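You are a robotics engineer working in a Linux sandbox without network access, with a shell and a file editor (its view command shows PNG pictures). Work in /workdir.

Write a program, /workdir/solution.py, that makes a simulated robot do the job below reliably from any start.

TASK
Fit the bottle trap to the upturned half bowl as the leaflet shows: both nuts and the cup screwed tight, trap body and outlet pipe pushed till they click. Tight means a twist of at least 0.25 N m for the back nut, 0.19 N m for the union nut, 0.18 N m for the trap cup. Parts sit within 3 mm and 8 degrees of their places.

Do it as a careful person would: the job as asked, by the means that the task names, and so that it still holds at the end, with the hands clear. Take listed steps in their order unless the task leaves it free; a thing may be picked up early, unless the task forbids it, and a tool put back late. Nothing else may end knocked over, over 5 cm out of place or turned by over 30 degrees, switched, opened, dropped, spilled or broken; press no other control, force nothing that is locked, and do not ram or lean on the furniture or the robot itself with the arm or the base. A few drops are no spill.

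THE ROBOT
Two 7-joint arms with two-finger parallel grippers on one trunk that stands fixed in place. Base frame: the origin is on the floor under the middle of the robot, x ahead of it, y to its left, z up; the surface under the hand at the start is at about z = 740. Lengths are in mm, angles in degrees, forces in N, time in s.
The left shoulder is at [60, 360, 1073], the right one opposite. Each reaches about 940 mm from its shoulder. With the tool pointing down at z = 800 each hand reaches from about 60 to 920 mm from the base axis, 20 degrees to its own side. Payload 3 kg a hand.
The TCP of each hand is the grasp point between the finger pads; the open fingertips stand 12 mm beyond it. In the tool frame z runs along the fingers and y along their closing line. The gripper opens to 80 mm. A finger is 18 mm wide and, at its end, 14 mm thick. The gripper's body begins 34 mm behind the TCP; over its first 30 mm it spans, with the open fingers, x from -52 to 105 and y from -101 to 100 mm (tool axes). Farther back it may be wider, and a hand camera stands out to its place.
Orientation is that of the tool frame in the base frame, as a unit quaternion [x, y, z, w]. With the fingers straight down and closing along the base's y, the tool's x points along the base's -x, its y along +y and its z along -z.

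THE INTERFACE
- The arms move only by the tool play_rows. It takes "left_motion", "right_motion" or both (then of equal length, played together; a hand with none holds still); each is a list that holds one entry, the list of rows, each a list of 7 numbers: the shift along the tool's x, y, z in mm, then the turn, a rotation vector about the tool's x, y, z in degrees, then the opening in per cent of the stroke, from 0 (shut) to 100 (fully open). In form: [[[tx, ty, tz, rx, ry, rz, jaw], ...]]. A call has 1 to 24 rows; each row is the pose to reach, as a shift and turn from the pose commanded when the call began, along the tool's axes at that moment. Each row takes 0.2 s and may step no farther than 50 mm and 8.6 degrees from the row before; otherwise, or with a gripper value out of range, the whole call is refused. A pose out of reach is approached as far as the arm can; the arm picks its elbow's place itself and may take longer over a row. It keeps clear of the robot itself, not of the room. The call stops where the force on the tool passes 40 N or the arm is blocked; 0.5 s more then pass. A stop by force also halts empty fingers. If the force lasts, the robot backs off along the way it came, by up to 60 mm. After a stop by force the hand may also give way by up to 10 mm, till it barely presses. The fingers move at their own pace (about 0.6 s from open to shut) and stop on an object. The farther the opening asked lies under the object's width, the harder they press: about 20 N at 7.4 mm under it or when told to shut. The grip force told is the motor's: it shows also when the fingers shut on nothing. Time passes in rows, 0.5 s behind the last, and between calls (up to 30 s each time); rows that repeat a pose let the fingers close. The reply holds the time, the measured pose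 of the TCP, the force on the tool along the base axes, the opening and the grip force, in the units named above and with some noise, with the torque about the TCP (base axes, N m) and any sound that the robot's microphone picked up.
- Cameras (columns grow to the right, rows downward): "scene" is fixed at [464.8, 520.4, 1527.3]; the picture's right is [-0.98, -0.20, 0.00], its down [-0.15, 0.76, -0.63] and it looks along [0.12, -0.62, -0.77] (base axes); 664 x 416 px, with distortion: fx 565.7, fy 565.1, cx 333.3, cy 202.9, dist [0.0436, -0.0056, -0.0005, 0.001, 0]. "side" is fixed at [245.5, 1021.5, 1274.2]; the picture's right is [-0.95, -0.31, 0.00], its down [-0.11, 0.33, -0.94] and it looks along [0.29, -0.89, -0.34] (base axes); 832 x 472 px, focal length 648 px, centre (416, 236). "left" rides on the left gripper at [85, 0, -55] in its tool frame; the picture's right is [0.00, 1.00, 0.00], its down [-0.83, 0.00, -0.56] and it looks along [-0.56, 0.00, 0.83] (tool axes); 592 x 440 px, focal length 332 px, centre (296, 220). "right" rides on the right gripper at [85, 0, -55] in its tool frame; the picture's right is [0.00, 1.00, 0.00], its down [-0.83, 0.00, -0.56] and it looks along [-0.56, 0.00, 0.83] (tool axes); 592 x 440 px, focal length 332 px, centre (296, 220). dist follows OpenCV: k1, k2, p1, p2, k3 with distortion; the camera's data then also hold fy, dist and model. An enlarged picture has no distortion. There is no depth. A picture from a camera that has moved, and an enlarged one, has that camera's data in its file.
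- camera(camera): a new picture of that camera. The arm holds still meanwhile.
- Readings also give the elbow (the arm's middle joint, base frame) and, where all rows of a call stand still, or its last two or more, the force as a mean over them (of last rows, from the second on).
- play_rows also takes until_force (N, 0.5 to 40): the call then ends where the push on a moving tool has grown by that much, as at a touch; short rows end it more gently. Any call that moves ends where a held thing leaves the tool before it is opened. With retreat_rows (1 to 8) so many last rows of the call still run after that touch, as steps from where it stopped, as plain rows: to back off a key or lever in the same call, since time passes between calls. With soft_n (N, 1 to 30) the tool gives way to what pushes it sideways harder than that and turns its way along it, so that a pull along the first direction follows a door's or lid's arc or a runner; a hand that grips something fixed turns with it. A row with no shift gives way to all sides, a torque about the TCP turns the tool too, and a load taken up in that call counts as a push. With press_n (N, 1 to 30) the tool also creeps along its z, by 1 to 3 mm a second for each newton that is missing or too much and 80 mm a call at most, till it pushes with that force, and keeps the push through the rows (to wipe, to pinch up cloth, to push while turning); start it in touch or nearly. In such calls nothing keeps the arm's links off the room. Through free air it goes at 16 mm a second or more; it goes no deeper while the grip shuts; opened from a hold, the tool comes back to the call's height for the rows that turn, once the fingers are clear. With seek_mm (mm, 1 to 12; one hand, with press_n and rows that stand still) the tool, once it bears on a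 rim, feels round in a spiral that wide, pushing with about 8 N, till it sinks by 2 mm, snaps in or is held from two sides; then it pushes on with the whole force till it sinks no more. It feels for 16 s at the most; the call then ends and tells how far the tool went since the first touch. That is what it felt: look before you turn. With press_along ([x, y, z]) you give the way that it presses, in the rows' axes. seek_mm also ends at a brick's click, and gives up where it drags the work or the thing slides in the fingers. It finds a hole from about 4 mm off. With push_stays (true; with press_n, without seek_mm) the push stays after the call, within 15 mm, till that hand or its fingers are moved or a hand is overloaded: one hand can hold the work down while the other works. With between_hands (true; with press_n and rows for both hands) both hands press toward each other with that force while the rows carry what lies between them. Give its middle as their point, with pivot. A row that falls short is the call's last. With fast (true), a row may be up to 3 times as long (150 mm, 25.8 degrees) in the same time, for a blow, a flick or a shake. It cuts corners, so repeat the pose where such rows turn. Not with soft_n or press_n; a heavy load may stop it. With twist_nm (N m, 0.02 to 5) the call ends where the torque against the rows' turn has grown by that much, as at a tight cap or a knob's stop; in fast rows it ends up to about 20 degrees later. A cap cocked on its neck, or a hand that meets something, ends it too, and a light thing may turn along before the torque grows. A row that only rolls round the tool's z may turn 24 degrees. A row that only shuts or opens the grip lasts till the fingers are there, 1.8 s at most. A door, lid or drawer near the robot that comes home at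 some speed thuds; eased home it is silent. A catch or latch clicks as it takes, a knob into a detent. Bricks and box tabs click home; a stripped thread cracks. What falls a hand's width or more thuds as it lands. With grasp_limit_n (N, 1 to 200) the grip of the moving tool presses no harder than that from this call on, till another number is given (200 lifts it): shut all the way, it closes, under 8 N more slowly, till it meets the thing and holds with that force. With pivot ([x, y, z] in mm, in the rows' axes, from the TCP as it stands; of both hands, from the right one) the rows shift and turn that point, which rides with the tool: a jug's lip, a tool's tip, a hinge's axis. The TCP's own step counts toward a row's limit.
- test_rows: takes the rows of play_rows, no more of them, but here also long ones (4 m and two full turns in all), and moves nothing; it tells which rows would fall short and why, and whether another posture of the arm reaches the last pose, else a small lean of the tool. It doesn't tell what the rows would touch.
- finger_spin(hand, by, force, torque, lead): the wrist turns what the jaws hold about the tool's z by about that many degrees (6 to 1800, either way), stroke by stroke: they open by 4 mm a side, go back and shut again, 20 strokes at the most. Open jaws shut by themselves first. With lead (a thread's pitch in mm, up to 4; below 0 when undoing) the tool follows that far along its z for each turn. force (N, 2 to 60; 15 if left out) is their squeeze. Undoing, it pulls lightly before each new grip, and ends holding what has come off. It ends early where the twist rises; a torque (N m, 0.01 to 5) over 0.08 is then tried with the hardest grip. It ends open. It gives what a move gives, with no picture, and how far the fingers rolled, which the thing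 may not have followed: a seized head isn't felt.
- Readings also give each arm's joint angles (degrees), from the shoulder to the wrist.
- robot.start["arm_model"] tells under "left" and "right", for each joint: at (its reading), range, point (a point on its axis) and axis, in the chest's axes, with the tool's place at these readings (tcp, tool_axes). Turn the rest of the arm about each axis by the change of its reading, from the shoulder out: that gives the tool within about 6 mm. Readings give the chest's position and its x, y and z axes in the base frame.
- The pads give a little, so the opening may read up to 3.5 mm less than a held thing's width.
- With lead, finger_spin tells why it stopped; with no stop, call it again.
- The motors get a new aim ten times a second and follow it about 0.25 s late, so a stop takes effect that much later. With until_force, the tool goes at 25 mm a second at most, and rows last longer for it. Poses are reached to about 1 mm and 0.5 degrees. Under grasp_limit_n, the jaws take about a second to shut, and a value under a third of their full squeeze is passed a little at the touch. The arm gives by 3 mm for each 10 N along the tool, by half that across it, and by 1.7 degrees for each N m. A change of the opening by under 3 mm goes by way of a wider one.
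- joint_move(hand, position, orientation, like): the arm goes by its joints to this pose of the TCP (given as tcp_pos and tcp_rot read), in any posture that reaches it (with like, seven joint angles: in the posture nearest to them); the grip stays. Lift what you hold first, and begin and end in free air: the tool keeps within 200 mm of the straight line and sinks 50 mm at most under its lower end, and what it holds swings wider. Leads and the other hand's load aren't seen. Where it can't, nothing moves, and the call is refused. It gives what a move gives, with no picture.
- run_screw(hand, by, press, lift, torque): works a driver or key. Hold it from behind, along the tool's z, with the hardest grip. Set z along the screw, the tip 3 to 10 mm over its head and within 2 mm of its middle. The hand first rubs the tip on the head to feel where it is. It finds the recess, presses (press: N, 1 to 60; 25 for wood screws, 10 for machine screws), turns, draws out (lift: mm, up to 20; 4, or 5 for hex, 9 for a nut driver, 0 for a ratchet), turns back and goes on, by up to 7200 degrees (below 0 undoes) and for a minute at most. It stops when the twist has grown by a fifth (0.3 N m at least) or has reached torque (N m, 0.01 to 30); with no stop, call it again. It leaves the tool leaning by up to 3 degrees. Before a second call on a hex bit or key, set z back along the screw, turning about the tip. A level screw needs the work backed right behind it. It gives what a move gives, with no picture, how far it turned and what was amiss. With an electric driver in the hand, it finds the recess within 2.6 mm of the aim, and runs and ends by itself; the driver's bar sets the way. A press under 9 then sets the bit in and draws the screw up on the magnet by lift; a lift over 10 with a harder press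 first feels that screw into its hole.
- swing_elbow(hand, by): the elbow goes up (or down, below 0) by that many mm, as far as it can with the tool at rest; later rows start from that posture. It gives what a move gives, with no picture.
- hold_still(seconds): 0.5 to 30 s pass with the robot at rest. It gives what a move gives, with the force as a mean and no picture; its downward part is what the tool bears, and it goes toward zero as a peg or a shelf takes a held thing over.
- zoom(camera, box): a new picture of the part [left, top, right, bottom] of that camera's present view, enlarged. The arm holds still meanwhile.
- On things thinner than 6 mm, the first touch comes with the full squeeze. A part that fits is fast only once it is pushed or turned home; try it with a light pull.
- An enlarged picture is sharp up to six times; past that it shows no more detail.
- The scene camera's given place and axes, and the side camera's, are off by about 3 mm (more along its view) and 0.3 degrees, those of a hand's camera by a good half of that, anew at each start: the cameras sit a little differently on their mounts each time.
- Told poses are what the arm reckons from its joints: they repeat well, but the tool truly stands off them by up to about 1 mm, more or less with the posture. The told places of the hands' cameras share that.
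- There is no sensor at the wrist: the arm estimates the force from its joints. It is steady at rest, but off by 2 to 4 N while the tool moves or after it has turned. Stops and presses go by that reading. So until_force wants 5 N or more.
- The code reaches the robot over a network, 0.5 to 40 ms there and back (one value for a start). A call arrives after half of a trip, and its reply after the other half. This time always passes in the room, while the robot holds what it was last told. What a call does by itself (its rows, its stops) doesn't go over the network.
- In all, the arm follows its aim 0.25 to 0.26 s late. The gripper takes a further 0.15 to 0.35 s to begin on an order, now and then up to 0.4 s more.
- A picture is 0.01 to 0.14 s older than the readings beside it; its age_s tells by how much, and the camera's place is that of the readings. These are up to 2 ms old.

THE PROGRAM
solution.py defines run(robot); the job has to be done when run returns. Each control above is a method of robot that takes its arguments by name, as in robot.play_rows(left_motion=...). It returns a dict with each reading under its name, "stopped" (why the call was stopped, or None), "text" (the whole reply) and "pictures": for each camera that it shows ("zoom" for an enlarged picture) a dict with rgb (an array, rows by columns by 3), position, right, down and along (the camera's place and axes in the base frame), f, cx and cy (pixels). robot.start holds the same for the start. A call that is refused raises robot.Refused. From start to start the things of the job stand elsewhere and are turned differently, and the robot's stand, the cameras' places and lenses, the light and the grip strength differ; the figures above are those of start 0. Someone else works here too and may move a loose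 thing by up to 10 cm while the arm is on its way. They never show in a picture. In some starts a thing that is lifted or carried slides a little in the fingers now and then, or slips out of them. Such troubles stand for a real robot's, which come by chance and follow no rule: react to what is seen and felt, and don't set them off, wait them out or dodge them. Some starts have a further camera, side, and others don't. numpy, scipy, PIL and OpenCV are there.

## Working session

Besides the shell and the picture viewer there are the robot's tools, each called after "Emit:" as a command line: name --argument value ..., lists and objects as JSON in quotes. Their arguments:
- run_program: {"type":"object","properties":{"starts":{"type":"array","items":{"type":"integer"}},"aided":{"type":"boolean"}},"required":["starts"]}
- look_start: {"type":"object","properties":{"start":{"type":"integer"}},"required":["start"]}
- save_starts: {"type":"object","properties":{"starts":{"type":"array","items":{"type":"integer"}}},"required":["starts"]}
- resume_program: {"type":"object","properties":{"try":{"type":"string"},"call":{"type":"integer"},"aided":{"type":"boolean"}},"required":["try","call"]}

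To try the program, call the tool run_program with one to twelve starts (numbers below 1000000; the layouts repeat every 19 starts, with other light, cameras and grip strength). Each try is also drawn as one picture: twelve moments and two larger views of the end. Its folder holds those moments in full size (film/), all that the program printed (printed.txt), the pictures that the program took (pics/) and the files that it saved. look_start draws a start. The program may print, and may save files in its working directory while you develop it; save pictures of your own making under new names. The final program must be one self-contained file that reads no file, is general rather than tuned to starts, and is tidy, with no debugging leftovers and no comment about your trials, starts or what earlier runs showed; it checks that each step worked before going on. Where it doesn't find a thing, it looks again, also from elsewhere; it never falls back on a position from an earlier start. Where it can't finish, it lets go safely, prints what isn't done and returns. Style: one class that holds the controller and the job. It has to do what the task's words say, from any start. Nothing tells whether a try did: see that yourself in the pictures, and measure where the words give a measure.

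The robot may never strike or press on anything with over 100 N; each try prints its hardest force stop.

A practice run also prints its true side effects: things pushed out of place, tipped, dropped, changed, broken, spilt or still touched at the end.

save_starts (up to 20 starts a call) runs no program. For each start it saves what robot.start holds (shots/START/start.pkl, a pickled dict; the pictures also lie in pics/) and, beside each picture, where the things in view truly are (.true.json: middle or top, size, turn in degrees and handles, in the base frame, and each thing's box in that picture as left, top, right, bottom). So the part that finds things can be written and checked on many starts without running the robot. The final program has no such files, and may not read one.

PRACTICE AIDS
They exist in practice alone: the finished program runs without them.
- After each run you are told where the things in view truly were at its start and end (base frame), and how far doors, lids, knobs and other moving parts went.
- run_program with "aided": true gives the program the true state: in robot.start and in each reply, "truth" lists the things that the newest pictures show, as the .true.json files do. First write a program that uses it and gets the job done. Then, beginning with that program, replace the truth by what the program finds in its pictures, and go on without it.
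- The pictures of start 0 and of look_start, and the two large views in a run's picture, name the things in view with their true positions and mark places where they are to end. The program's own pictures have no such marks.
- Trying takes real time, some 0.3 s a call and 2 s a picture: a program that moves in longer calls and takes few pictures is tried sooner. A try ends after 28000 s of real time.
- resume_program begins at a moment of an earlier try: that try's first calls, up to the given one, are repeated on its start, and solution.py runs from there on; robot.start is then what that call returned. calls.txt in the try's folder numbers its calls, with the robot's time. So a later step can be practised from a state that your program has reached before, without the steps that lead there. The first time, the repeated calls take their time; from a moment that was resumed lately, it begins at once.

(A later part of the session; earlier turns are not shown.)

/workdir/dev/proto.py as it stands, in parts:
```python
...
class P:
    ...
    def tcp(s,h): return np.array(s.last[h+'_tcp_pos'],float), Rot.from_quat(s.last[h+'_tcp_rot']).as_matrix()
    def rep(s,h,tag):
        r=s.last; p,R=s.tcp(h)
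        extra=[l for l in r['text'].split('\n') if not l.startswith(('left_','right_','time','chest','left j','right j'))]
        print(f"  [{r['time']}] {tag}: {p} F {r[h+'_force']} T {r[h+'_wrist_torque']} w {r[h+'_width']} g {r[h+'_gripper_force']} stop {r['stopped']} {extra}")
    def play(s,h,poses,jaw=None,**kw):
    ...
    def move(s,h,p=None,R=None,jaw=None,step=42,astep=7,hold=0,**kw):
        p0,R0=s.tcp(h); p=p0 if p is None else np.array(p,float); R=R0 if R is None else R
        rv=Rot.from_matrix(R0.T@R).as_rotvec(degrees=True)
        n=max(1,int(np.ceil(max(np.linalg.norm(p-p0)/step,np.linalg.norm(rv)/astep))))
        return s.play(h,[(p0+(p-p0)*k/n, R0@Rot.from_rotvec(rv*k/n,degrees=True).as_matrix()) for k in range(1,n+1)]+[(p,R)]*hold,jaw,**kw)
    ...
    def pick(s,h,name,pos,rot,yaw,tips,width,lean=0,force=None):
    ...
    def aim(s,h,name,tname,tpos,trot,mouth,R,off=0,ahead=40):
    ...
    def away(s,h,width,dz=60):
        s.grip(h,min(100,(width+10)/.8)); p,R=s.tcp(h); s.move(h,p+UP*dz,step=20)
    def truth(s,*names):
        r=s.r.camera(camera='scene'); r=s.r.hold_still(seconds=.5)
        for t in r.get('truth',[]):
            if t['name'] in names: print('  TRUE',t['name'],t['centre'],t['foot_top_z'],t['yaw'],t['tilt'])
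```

View /workdir/runs/014_start0/film.png

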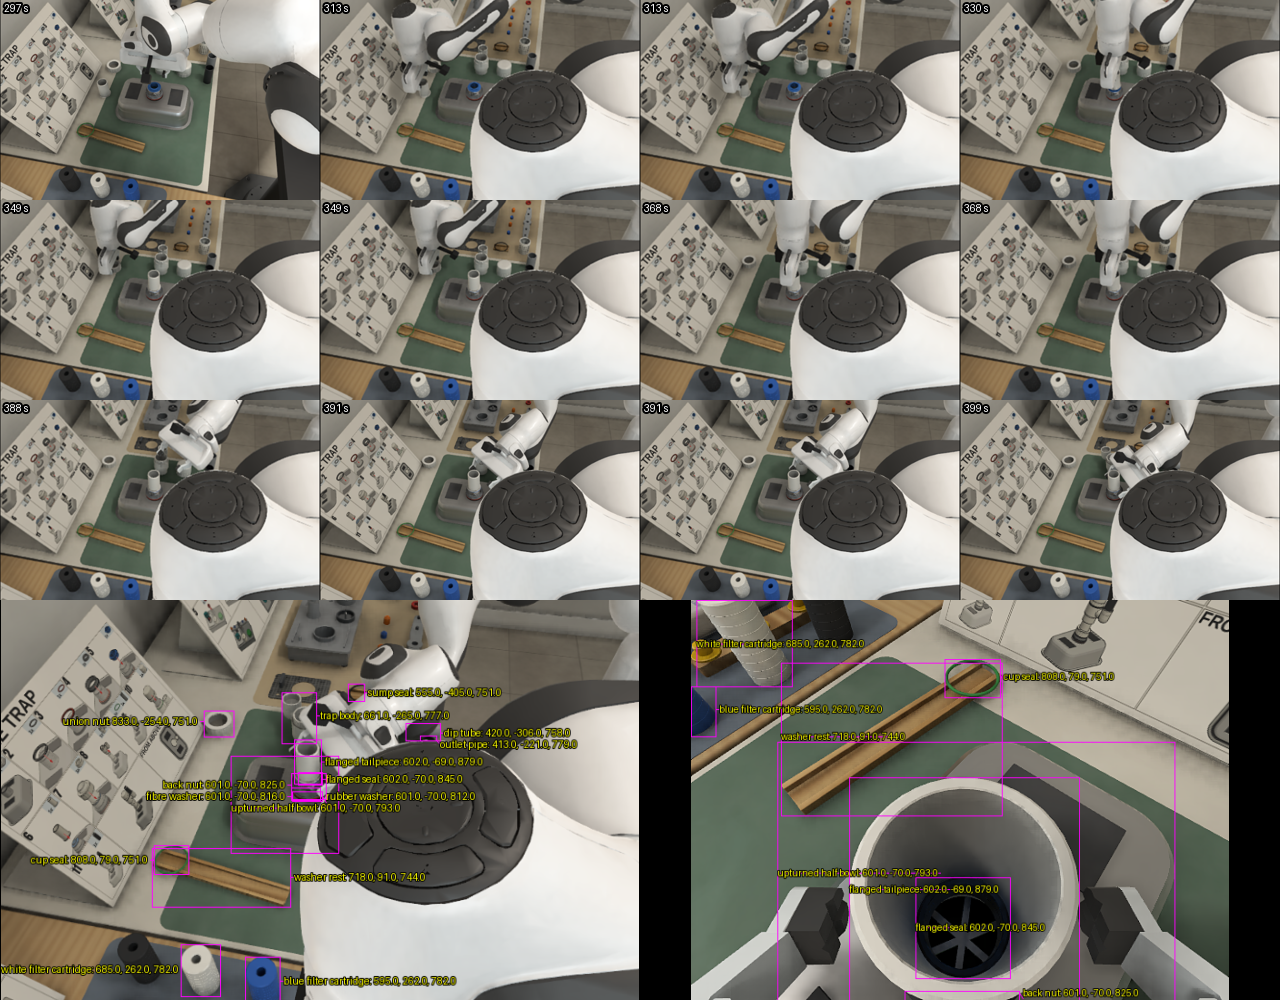

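View /workdir/runs/014_start0/pics/265_side.png

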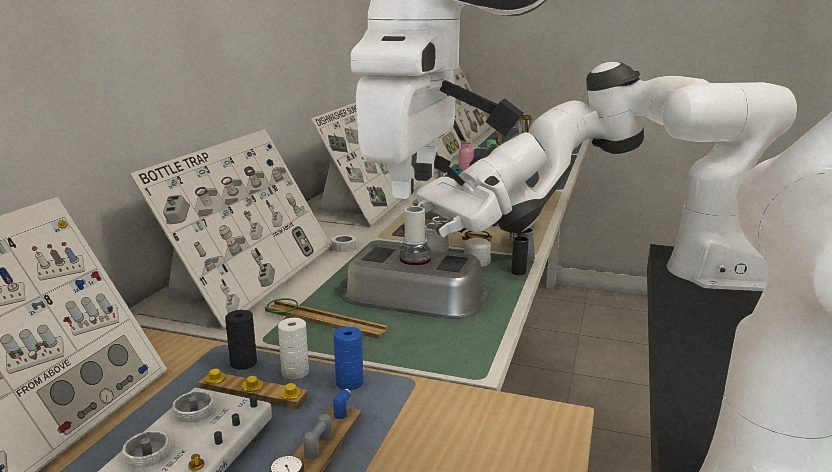

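```bash
cd /workdir; cat > dev/kin.py <<'EOF'
import numpy as np, pickle
from scipy.spatial.transform import Rotation as Rot
np.set_printoptions(suppress=True,precision=1,linewidth=200)
DOWN = np.diag([-1.0, 1.0, -1.0]); UP=np.array([0,0,1.])
def turn(axis,a): return Rot.from_euler(axis,a,degrees=True).as_matrix()
def tool(yaw,lean=0): return turn('z',yaw)@turn('y',lean)@DOWN
class Arm:
    def __init__(s,start,h):
        m=start['arm_model'][h]; c=np.array(start['chest position']); A=np.array(start['chest axes']).T
        s.at=np.array(m['at']); s.lim=np.array(m['range']); s.axis=np.array(m['axis'])@A.T; s.axis/=np.linalg.norm(s.axis,axis=1,keepdims=True)
        s.point=c+np.array(m['point'])@A.T; s.tcp=c+A@m['tcp']; s.R=A@np.array(m['tool_axes']).T
    def fk(s,q):
        rs=Rot.from_rotvec(s.axis*np.radians(q-s.at)[:,None]).as_matrix()
        R=np.eye(3); t=np.zeros(3); P=np.zeros((7,3)); Ax=np.zeros((7,3))
        for i in range(7):
            P[i]=R@s.point[i]+t; Ax[i]=R@s.axis[i]; R=R@rs[i]; t=P[i]-R@s.point[i]
        return R@s.tcp+t,R@s.R,P,Ax
    def ik(s,p,R,q,n=60,pull=None):
        q=np.array(q,float)
        for k in range(n):
            x,Q,P,Ax=s.fk(q); e=np.r_[(p-x)/300,Rot.from_matrix(R@Q.T).as_rotvec()]
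            J=np.r_[np.cross(Ax,x-P).T/300,Ax.T]
            Ji=J.T@np.linalg.inv(J@J.T+1e-4*np.eye(6)); d=Ji@e
            if pull is not None and k<n-10: d+=(np.eye(7)-Ji@J)@np.radians(pull(q))
            d*=min(1,.3/(abs(d).max()+1e-9))
            q=np.clip(q+np.degrees(d),*s.lim.T)
            if pull is None and abs(e).max()<1e-4: break
        x,Q,P,Ax=s.fk(q)
        return q,np.linalg.norm(p-x)+np.degrees(Rot.from_matrix(R@Q.T).magnitude())
EOF
cat > dev/k1.py <<'EOF'
import sys; sys.path.insert(0,'dev')
from kin import *
st=pickle.load(open('shots/0/start.pkl','rb')); a=Arm(st,'right')
x,Q,P,Ax=a.fk(np.array([-67.8, 88.8, 70.5, 130.9, -154.8, 16.8, -122.1])); print(x,Q[:,2],P)
rng=np.random.default_rng(0)
for W in ([601,-70],[640,61],[751,-108],[622,-165]):
  for lean in (52,62):
    az=np.degrees(np.arctan2(W[1]+360,W[0]-60)); print('W',W,'lean',lean,'az',az)
    for phi in range(-120,181,20):
        R=tool(180+phi+az,lean); p=np.r_[W,848]-R[:,2]*6; best=None
        for t in range(25):
            q0=rng.uniform(*a.lim.T); q0[:4]=[az+rng.uniform(-50,50),20,rng.uniform(-50,50),100]
            q,e=a.ik(p,R,q0,40)
            if e<.5:
                P=a.fk(q)[2]; m=np.minimum(q-a.lim[:,0],a.lim[:,1]-q).min(); sc=min(m,30)+min(P[4,2]-880,40)/2+min(P[3,2]-1200,0)/10
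                if best is None or sc>best[0]: best=(sc,q,m,P[4,2],P[3,2])
        print('  ',phi,None if best is None else (best[1],round(best[2]),round(best[3]),round(best[4])))
EOF
python3 dev/k1.py
```

```text
[ 558.5 -121.5  888. ] [ 0.6  0.7 -0.4] [[  60.2 -360.  1073.1]
 [  60.2 -360.  1073.1]
 [ 179.7 -652.4 1079.7]
 [ 251.9 -623.6 1052.1]
 [ 481.8 -328.1  933.2]
 [ 481.8 -328.1  933.2]
 [ 500.1 -190.8  930.4]]
W [601, -70] lean 52 az 28.193282842100203
   -120 (array([ 43.3,  50. ,  -4.4,  79.4, -33.1,  90. , -36.8]), 49, 1035, 1213)
   -100 (array([ 22.7,  44.5,  23.2,  93.8, -61.3,  85.5, -35.2]), 55, 1036, 1246)
   -80 (array([ 48.7,  34.9,  -9.3, 108.8, -58.7,  58.3, -44.9]), 64, 1028, 1286)
   -60 (array([ 92.9,  51.2, -59.5, 123.2, -31.8,  17.4, -68.4]), 48, 1005, 1238)
   -40 (array([  28. ,   26.5,    5. ,  122.7, -107.2,   37. ,  -39.6]), 51, 1033, 1319)
   -20 (array([   2.1,   28.3,   26.8,  124. , -135.2,   31.5,  -39.2]), 29, 1033, 1316)
   0 (array([ -40.8,   57. ,   63.5,  125.1, -149.9,   32.9,  -76.2]), 14, 996, 1214)
   20 (array([ 56. ,  28.8, -28.5, 124.2, 135.2,  32. ,  40. ]), 29, 1032, 1315)
   40 (array([ 37.6,  27.1, -14.9, 123.1, 108.9,  40.5,  40.9]), 51, 1032, 1318)
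   60 (array([-25.4,  41. ,  48.5, 120.5,  55. ,  25.6,  53.6]), 53, 1020, 1276)
   80 (array([ 32.5,  36.4, -19.1, 107.6,  72.1,  69.7,  40.3]), 63, 1032, 1281)
   100 (array([ 30.2,  43.5, -18.8,  94.1,  58.8,  83.6,  36.1]), 56, 1035, 1249)
   120 (array([ 5.4, 50.8, 15. , 80. , 26.1, 87.3, 40.4]), 48, 1032, 1211)
   140 (array([ 15.8,  59.6,   5.6,  60.9,  21. , 105. ,  29.4]), 39, 1040, 1162)
   160 (array([ 21.7,  72.7,   3.8,  35.8,  10.9, 121.6,  17.7]), 26, 1045, 1088)
   180 None
W [601, -70] lean 62 az 28.193282842100203
   -120 (array([ 41.1,  56.9,   1.5,  70.2, -41.6, 102.3, -35.5]), 42, 1011, 1177)
   -100 (array([ 66.1,  50.2, -28.2,  92.2, -34.6,  75. , -47.2]), 49, 1001, 1219)
   -80 (array([ 29.5,  39.3,  16. , 105.5, -76.4,  77.7, -36.5]), 60, 1011, 1267)
   -60 (array([ 41.6,  31.7,  -1.1, 117.5, -88.8,  56.9, -35.5]), 57, 1011, 1299)
   -40 (array([  40.1,   27.7,   -4.3,  124. , -113.9,   44.5,  -28.5]), 50, 1016, 1315)
   -20 (array([  21.8,   26. ,    9.4,  126.7, -144.8,   39.4,  -21.6]), 19, 1020, 1322)
   0 None
   20 (array([ 38. ,  26.2, -12.8, 126.9, 144.9,  40.2,  22.9]), 19, 1020, 1321)
   40 (array([ 14.8,  27.8,   5.7, 123.9, 113.7,  44. ,  28.2]), 50, 1016, 1314)
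   60 (array([ 35.8,  33.8, -22. , 117.6,  96.5,  66.8,  35.9]), 56, 1011, 1293)
   80 (array([ 15.6,  38.1,  -2.9, 105.9,  70.3,  71.8,  37.9]), 61, 1009, 1271)
   100 (array([12.9, 46.3, -0.3, 90.4, 53.3, 85.5, 38.3]), 53, 1009, 1232)
   120 (array([ 10.9,  56.9,   5.1,  70.7,  37.1, 100.2,  37.5]), 42, 1010, 1177)
   140 (array([ 15.2,  73.9,   5.5,  38.5,  26.3, 121.7,  33.7]), 25, 1013, 1082)
   160 None
   180 None
W [640, 61] lean 52 az 35.97447413714531
   -120 None
   -100 (array([ 47.5,  61.2,   1.1,  60.4, -47.9,  86.3, -52. ]), 38, 1022, 1153)
   -80 (array([ 57. ,  50.2, -13.6,  83.4, -49.3,  61. , -57.6]), 49, 1016, 1214)
   -60 (array([ 29.2,  44.2,  18.6,  95.4, -85.7,  57.7, -53.5]), 55, 1020, 1245)
   -40 (array([ 51.7,  40. , -14.8, 101.8, -89.7,  26.2, -52.3]), 59, 1022, 1264)
   -20 (array([   0.9,   46.3,   39.2,  104.8, -127.4,   34.9,  -61.7]), 37, 1012, 1245)
   0 (array([ 85.9,  57.7, -51.5, 102. , 140.7,  22.6,  79. ]), 23, 992, 1199)
   20 (array([ 47.8,  39.3, -12.1, 101.9, 123.9,  22.5,  49.2]), 40, 1024, 1267)
   40 (array([ 21.4,  39.8,  13.5, 101.9,  90.4,  26.8,  52.3]), 59, 1022, 1265)
   60 (array([18.3, 43. , 11.9, 96.3, 68.2, 43.6, 56.7]), 56, 1017, 1249)
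   80 (array([23.5, 49.5,  2. , 82.7, 58. , 65.5, 54.6]), 50, 1019, 1216)
   100 (array([22.4, 61.2,  2.5, 60.7, 45. , 85.2, 52.8]), 38, 1021, 1153)
   120 None
   140 None
   160 None
   180 None
W [640, 61] lean 62 az 35.97447413714531
   -120 None
   -100 (array([ 51.2,  67.9,  -1.8,  52.1, -52.3,  94.1, -52.7]), 31, 995, 1116)
   -80 (array([ 47.6,  52.9,   2.4,  79.9, -68.4,  74.7, -49.4]), 46, 999, 1198)
   -60 (array([ 76. ,  51.7, -37.4,  97.2, -59. ,  37.7, -53.1]), 47, 995, 1218)
   -40 (array([   3.3,   51.1,   45.6,  106.1, -125.7,   64.5,  -51.6]), 38, 996, 1227)
   -20 (array([  39. ,   38.3,   -1.8,  103.9, -138.4,   28.5,  -26.5]), 26, 1018, 1270)
   0 (array([ -22.2,   67.7,   61. ,  105.8, -161.2,   32. ,  -73. ]), 3, 971, 1156)
   20 (array([ 23.6,  39.2,  12.2, 102.8, 138.6,  24.9,  20.5]), 25, 1021, 1267)
   40 (array([  6.2,  44. ,  28.7, 102.1,  97.7,  27.9,  36.5]), 55, 1010, 1250)
   60 (array([-0.8, 50. , 33.2, 96.8, 63. , 40. , 51.6]), 49, 996, 1223)
   80 (array([21.1, 52.8,  2.1, 80.1, 65.2, 72.7, 50.1]), 46, 998, 1199)
   100 (array([19.2, 67.9,  4.9, 52.4, 49.7, 93.1, 53.3]), 31, 994, 1116)
   120 None
   140 None
   160 None
   180 None
W [751, -108] lean 52 az 20.036349187037384
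   -120 None
   -100 (array([ 33.9,  67.4,  -3.6,  49.7, -43.7,  88.2, -56.4]), 32, 1017, 1119)
   -80 (array([ 31.8,  52.9,  -1.3,  76.6, -57.5,  67.1, -56.9]), 46, 1017, 1198)
   -60 (array([ 31.3,  45.3,  -4.4,  91.2, -71.1,  47.5, -58. ]), 54, 1016, 1237)
   -40 (array([ 56.7,  50.7, -42. ,  99.8, -64. ,  11.1, -62.8]), 44, 1011, 1226)
   -20 (array([  33.2,   43.6,  -17.9,   93.9, -119.5,    8.8,  -38.1]), 42, 1034, 1248)
   0 (array([ 64.6,  56.9, -46.7,  96.8, 138.5,  19.3,  78. ]), 26, 993, 1198)
   20 (array([ 46.4,  45.4, -29.6,  99.6, 123.6,  29.7,  60.4]), 40, 1013, 1244)
   40 (array([ 1.7, 43.1, 18.8, 97.9, 84.1, 23.8, 56. ]), 56, 1018, 1250)
   60 (array([ 23.2,  46.3, -14.4,  90.7,  82.6,  56.1,  56. ]), 53, 1018, 1234)
   80 (array([ 4. , 53.1,  7.4, 77. , 52.9, 64.6, 58.3]), 46, 1016, 1198)
   100 (array([ 4.8, 67.4,  6.5, 50. , 41.2, 87.4, 57.1]), 32, 1017, 1119)
   120 None
   140 None
   160 None
   180 None
W [751, -108] lean 62 az 20.036349187037384
   -120 None
   -100 (array([ 35.9,  77.7,  -4.4,  35.1, -50.4,  98. , -59. ]), 21, 988, 1060)
   -80 (array([ 32.7,  56.3,   0.5,  73.8, -66.6,  74.8, -52.3]), 43, 996, 1180)
   -60 (array([ 42.3,  48.2, -15.7,  91.2, -73.8,  49.1, -50.6]), 51, 997, 1224)
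   -40 (array([ 50. ,  47.1, -30.4,  98. , -93.5,  26. , -39.6]), 52, 1008, 1236)
   -20 (array([  25.4,   41. ,   -4.9,   99.1, -136.4,   25.8,  -27.2]), 28, 1017, 1258)
   0 None
   20 (array([ 11.1,  41.4,   8.9,  98.6, 136.4,  24.3,  24.8]), 28, 1019, 1256)
   40 (array([ 34. ,  44.7, -23.6, 100.2, 115.5,  52.1,  47.3]), 49, 1001, 1244)
   60 (array([-17.6,  53.8,  36. ,  92.6,  57.3,  38.7,  55.6]), 45, 992, 1206)
   80 (array([ 3.8, 56.3,  4.7, 74.1, 62.6, 72.5, 53.1]), 43, 995, 1180)
   100 (array([ 2.1, 77.6, 10.2, 35.8, 45. , 96.6, 59.7]), 21, 987, 1061)
   120 None
   140 None
   160 None
   180 None
W [622, -165] lean 52 az 19.135500262901335
   -120 (array([ 29.7,  46.5,   1.9,  85.1, -37. ,  89.6, -33.1]), 52, 1037, 1231)
   -100 (array([  4.9,  44.9,  33.8,  98.1, -66.6,  89.2, -31.5]), 54, 1038, 1249)
   -80 (array([ -0. ,  38.6,  36.2, 111.2, -79.8,  77.1, -36.8]), 60, 1035, 1278)
   -60 (array([  3.5,  30.2,  27.3, 121.3, -91.6,  58.8, -40.5]), 53, 1032, 1309)
   -40 (array([  28.2,   24.4,   -4.4,  125.9, -107.3,   34.3,  -36.2]), 48, 1035, 1327)
   -20 (array([ -22.9,   30.8,   42.5,  128.9, -136.4,   37.5,  -44.1]), 28, 1029, 1313)
   0 (array([ 94.4,  62.5, -67.5, 129.7, 150.4,  37.1,  82.1]), 14, 989, 1191)
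   20 (array([ 53.8,  28.1, -35.3, 128.2, 136.5,  34.7,  40.3]), 27, 1032, 1320)
   40 (array([ 23.1,  24.5,  -9.3, 126.3, 109.2,  38.8,  38. ]), 48, 1034, 1327)
   60 (array([ -6. ,  28.2,  16.8, 121.8,  78. ,  41.7,  42.1]), 52, 1031, 1314)
   80 (array([-14.9,  34.5,  23.6, 113.6,  52.2,  52.3,  46.5]), 60, 1027, 1291)
   100 (array([ -9.8,  40.2,  18.2, 101. ,  38.1,  69.1,  44.2]), 59, 1029, 1264)
   120 (array([-5.5, 47.6, 16.4, 86.1, 25.7, 84.9, 39.3]), 51, 1033, 1228)
   140 (array([ 10. ,  54.6,   0.1,  69.5,  24.4, 102.4,  25.8]), 44, 1042, 1189)
   160 (array([ 14.8,  62.4,  -1.2,  54.4,  13.7, 113.7,  14.2]), 37, 1046, 1146)
   180 (array([ 19.8,  66.5,  -1.5,  46.6,   1.1, 118.9,  -0.5]), 32, 1048, 1123)
W [622, -165] lean 62 az 19.135500262901335
   -120 (array([ 34.9,  53. ,  -2.4,  77.4, -38.5,  98.8, -34.6]), 46, 1012, 1198)
   -100 (array([ 23.3,  44.8,  14.4,  94.5, -60.8,  90.2, -33.4]), 54, 1013, 1241)
   -80 (array([ 83.4,  54.1, -54.3, 114.1, -28.3,  44.7, -57.1]), 45, 990, 1220)
   -60 (array([  7.7,  32.5,  26.3, 121.3, -97.7,  68.7, -34.4]), 53, 1012, 1300)
   -40 (array([ -25.5,   41. ,   54.4,  130.8, -127.5,   70.9,  -41.1]), 36, 1007, 1280)
   -20 (array([  16.3,   23.7,    6.2,  130.2, -145.6,   39.9,  -18.8]), 18, 1022, 1329)
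   0 None
   20 (array([ 25.7,  23.9,  -9.9, 130.4, 145.6,  40.7,  20.1]), 18, 1021, 1329)
   40 (array([  6.9,  25.6,   4. , 127.5, 114.8,  45.5,  26.8]), 46, 1017, 1322)
   60 (array([ 57.1,  47.5, -55.9, 122.3, 111.4,  87.6,  38.4]), 52, 1009, 1253)
   80 (array([ 41.9,  46.8, -44.9, 109.1,  90.5,  93.2,  33.1]), 52, 1013, 1247)
   100 (array([-1.3, 43.6,  5.6, 95.6, 49.9, 82.1, 37.9]), 55, 1009, 1245)
   120 (array([ 2.7, 53. ,  3.3, 77.4, 38. , 98.5, 34.8]), 46, 1012, 1198)
   140 (array([  7. ,  64.8,   2.6,  54.8,  26.9, 115.6,  29.2]), 34, 1016, 1133)
   160 None
   180 None
```

```bash
cd /workdir; cat > dev/run5.py <<'EOF'
def where(s,robot,n):
    for cam in ('right','left','scene','side'):
        robot.camera(camera=cam); r=robot.hold_still(seconds=.5)
        for t in r['truth']:
            if t['name']==n: return np.r_[t['centre'][:2],t['foot_top_z'][0]],t['yaw']
def run(robot):
    s=P(robot); I=np.eye(3)
    s.mount['right']=np.array([-1.129,-0.956,0.833,-0.027,-0.015,0.006]); s.mount['left']=np.array([2.974,-1.896,-1.285,-0.055,-0.128,-0.122])
    W=np.array([601.2,-70.6,810.]); s.safe=900
    s.move('left',[600,-70,1000]); s.move('left',[300,520,1100],tool(30))
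    h='right'
    n='flanged tailpiece'; s.pick(h,n,np.array([801,-96,740.]),I,0,40,45)
    g,t=s.aim(h,n,'flanged seal',W+UP*27,I,17,tool(0))
    s.move(h,g-UP*8,tool(0),step=2,until_force=6); s.rep(h,'on'); s.away(h,40); s.truth(n,'upturned half bowl')
    s.safe=930
    n='union nut'; s.move(h,[806,-232,950]); s.pick(h,n,where(s,robot,n)[0],I,0,11,57)
    g,t=s.aim(h,n,'flanged tailpiece',W+UP*38,I,62,tool(0))
    s.move(h,g-UP*24,tool(0),step=3,until_force=6); s.rep(h,'on')
    s.move(h,[g[0],g[1],880],tool(0),step=5,until_force=6); s.rep(h,'on'); s.truth(n,'upturned half bowl','flanged tailpiece')
    s.away(h,57,90); s.truth(n,'upturned half bowl','flanged tailpiece')
    W=t['pos']; az=28
    def pose(phi,z,back=0,lean=60):
        R=tool(180+az+phi,lean); return np.array([W[0],W[1],z])-R[:,2]*(5+back),R
    s.move(h,R=tool(128),jaw=100)
    p,R=pose(-80,900,70); s.move(h,p,R,hold=1); s.rep(h,'side'); print(s.last[h+'_joint angles'],s.last[h+'_elbow'])
    z=854
    p,R=pose(-80,z,70); s.move(h,p,R); p,R=pose(-80,z); s.move(h,p,R,step=10,until_force=7,jaw=85); s.rep(h,'in'); robot.camera(camera='side')
    a=-80
    for k in range(24):
        s.play(h,[pose(b,z) for b in np.linspace(a,-22,12)[1:]]+[pose(-22,z)]*2); s.rep(h,f'back {s.tcp(h)[0]-pose(-22,z)[0]}'); print(s.last[h+'_joint angles'],s.last[h+'_elbow'])
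        s.play(h,[pose(-22,z)]*4,jaw=0)
        s.play(h,[pose(b,z-.5*i/11) for i,b in enumerate(np.linspace(-22,-100,12)[1:])]+[pose(-100,z-.5)],twist_nm=.3); s.rep(h,f'fwd {s.tcp(h)[0]-pose(-100,z)[0]}'); print(s.last[h+'_joint angles'],s.last[h+'_elbow'])
        q,Q=s.tcp(h); a=np.degrees(np.arctan2(Q[1,2],Q[0,2]))-az; print('   a',a)
        s.play(h,[(q,Q)]*3,jaw=85); z=max(847,z-.43)
        if k%2==0 or a>-90: s.truth('union nut','upturned half bowl')
EOF
cat dev/vis.py dev/proto.py dev/run5.py > solution.py
```

```text
(no output)
```

Emit:
resume_program --try "runs/010_start0" --call 152 --aided true

```text
start 0: the program ran to its end; ended at 622 s after 204 calls; force stops 0; side effects: none; picture: runs/015_start0/film.png
truly, at the start (base frame, mm): upturned half bowl middle [602.0, -73.0, 793.0], turned -88.0 degrees; rubber washer middle [631.0, 103.0, 751.0], turned -98.0 degrees; fibre washer middle [720.0, 91.0, 750.0], turned -98.0 degrees; flanged seal middle [521.0, 73.0, 748.0], turned -90.0 degrees; flanged tailpiece middle [801.0, -96.0, 771.0], turned 15.0 degrees; dip tube middle [421.0, -309.0, 774.0], turned -123.0 degrees; cup seal middle [809.0, 79.0, 751.0], turned -98.0 degrees; back nut middle [530.0, 151.0, 747.0], turned -100.0 degrees; union nut middle [806.0, -232.0, 751.0], turned -10.0 degrees; trap body middle [616.0, -279.0, 777.0], turned -85.0 degrees; trap cup middle [523.0, -264.0, 764.0], turned -5.0 degrees; outlet pipe middle [426.0, -233.0, 777.0], turned -80.0 degrees; sump seal middle [555.0, -405.0, 751.0], turned -90.0 degrees; flat screen middle [695.0, -405.0, 750.0], turned -90.0 degrees; seal rest middle [555.0, -405.0, 744.0], turned -90.0 degrees; blue filter cartridge middle [595.0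, 262.0, 782.0], turned -90.0 degrees
truly, at the end (base frame, mm): upturned half bowl middle [601.0, -70.0, 793.0], turned 167.0 degrees; rubber washer middle [601.0, -70.0, 812.0], turned 166.0 degrees; fibre washer middle [602.0, -70.0, 816.0], turned 166.0 degrees; flanged seal middle [601.0, -70.0, 845.0], turned 155.0 degrees; flanged tailpiece middle [601.0, -70.0, 879.0], turned -89.0 degrees; dip tube middle [421.0, -309.0, 774.0], turned -123.0 degrees; cup seal middle [808.0, 79.0, 751.0], turned -98.0 degrees; back nut middle [601.0, -70.0, 825.0], turned 149.0 degrees; union nut middle [601.0, -70.0, 844.0], turned 162.0 degrees; trap body middle [616.0, -279.0, 777.0], turned -85.0 degrees; trap cup middle [523.0, -264.0, 764.0], turned -5.0 degrees; outlet pipe middle [426.0, -233.0, 777.0], turned -80.0 degrees; washer rest middle [718.0, 91.0, 744.0], turned -98.0 degrees; blue filter cartridge middle [595.0, 262.0, 782.0], turned -90.0 degrees; white filter cartridge middle [685.0, 262.0, 782.0], turned -90.0 degrees; sump seal middle [555.0, -405.0, 751.0], turned -90.0 degrees
, -138.5, 36.4, -21.9] [242.8, -251.0, 1320.0]
   a -23.332562200485718
  TRUE upturned half bowl [602.0, -71.0, 793.0] [740.0, 846.0] -170.0 0
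  TRUE union nut [602.0, -71.0, 845.0] [834.0, 855.0] -91.0 0
  [595.5] back [ 0.12 -0.13  0.3 ]: [597.2 -71.3 849.8] F [-1.0, 1.4, 0.7] T [0.09, 0.11, -0.09] w 67.8 g 0.0 stop None []
[30.1, 26.0, 1.0, 125.0, -139.7, 35.3, -21.8] [242.9, -251.8, 1321.0]
  [598.2] fwd [-3.05 -3.4   0.2 ]: [597.  -70.  849.7] F [-2.7, 0.8, -0.6] T [-0.01, -0.11, 0.11] w 55.7 g 20.0 stop stopped in row 2 (right hand): the torque grew by the amount asked; the commanded pose is now the measured one ['stopped in row 2 (right hand): the torque grew by the amount asked; the commanded pose is now the measured one']
[30.5, 26.1, 1.0, 125.2, -138.9, 36.3, -21.9] [243.2, -251.0, 1321.1]
   a -22.90612181418272
  TRUE upturned half bowl [602.0, -70.0, 793.0] [740.0, 846.0] -173.0 0
  TRUE union nut [602.0, -70.0, 845.0] [835.0, 856.0] -90.0 0
  [603.9] back [ 0.62 -0.23 -0.3 ]: [597.7 -71.4 849.2] F [-0.9, 0.2, -1.2] T [0.17, -0.13, -0.05] w 67.8 g 0.0 stop None []
[29.8, 26.1, 1.1, 125.0, -140.8, 35.0, -20.9] [244.0, -253.1, 1321.3]
  [608.7] fwd [ 0.35 -0.3   0.2 ]: [600.4 -66.9 849.7] F [-1.5, -1.6, -1.1] T [-0.04, -0.11, 0.2] w 55.7 g 20.2 stop stopped in row 12 (right hand): the torque grew by the amount asked; the commanded pose is now the measured one ['stopped in row 12 (right hand): the torque grew by the amount asked; the commanded pose is now the measured one']
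[38.4, 45.5, 5.8, 91.3, -55.7, 85.5, -37.6] [277.0, -178.0, 1236.1]
   a -99.65809812196868
  TRUE upturned half bowl [602.0, -73.0, 793.0] [740.0, 846.0] -173.0 0
  TRUE union nut [602.0, -73.0, 845.0] [834.0, 855.0] -167.0 0
  [614.4] back [ 0.32 -0.03  0.2 ]: [597.4 -71.2 849.7] F [-0.2, 0.1, 1.0] T [0.14, 0.25, 0.08] w 67.8 g 0.0 stop None []
[31.2, 26.1, -0.1, 124.9, -140.1, 35.0, -21.0] [242.0, -250.2, 1321.0]
  [620.0] fwd [-1.75  0.1  -0.6 ]: [598.3 -66.5 848.9] F [0.8, 1.8, -1.6] T [-0.26, -0.45, -0.22] w 55.4 g 19.4 stop stopped in row 11 (right hand): the torque grew by the amount asked; the commanded pose is now the measured one ['stopped in row 11 (right hand): the torque grew by the amount asked; the commanded pose is now the measured one']
[38.8, 38.7, 4.7, 104.2, -67.4, 72.7, -38.6] [259.9, -191.0, 1268.0]
   a -82.9850375154124
  TRUE upturned half bowl [601.0, -70.0, 793.0] [740.0, 846.0] 167.0 0
  TRUE union nut [601.0, -70.0, 844.0] [834.0, 855.0] 162.0 0
```

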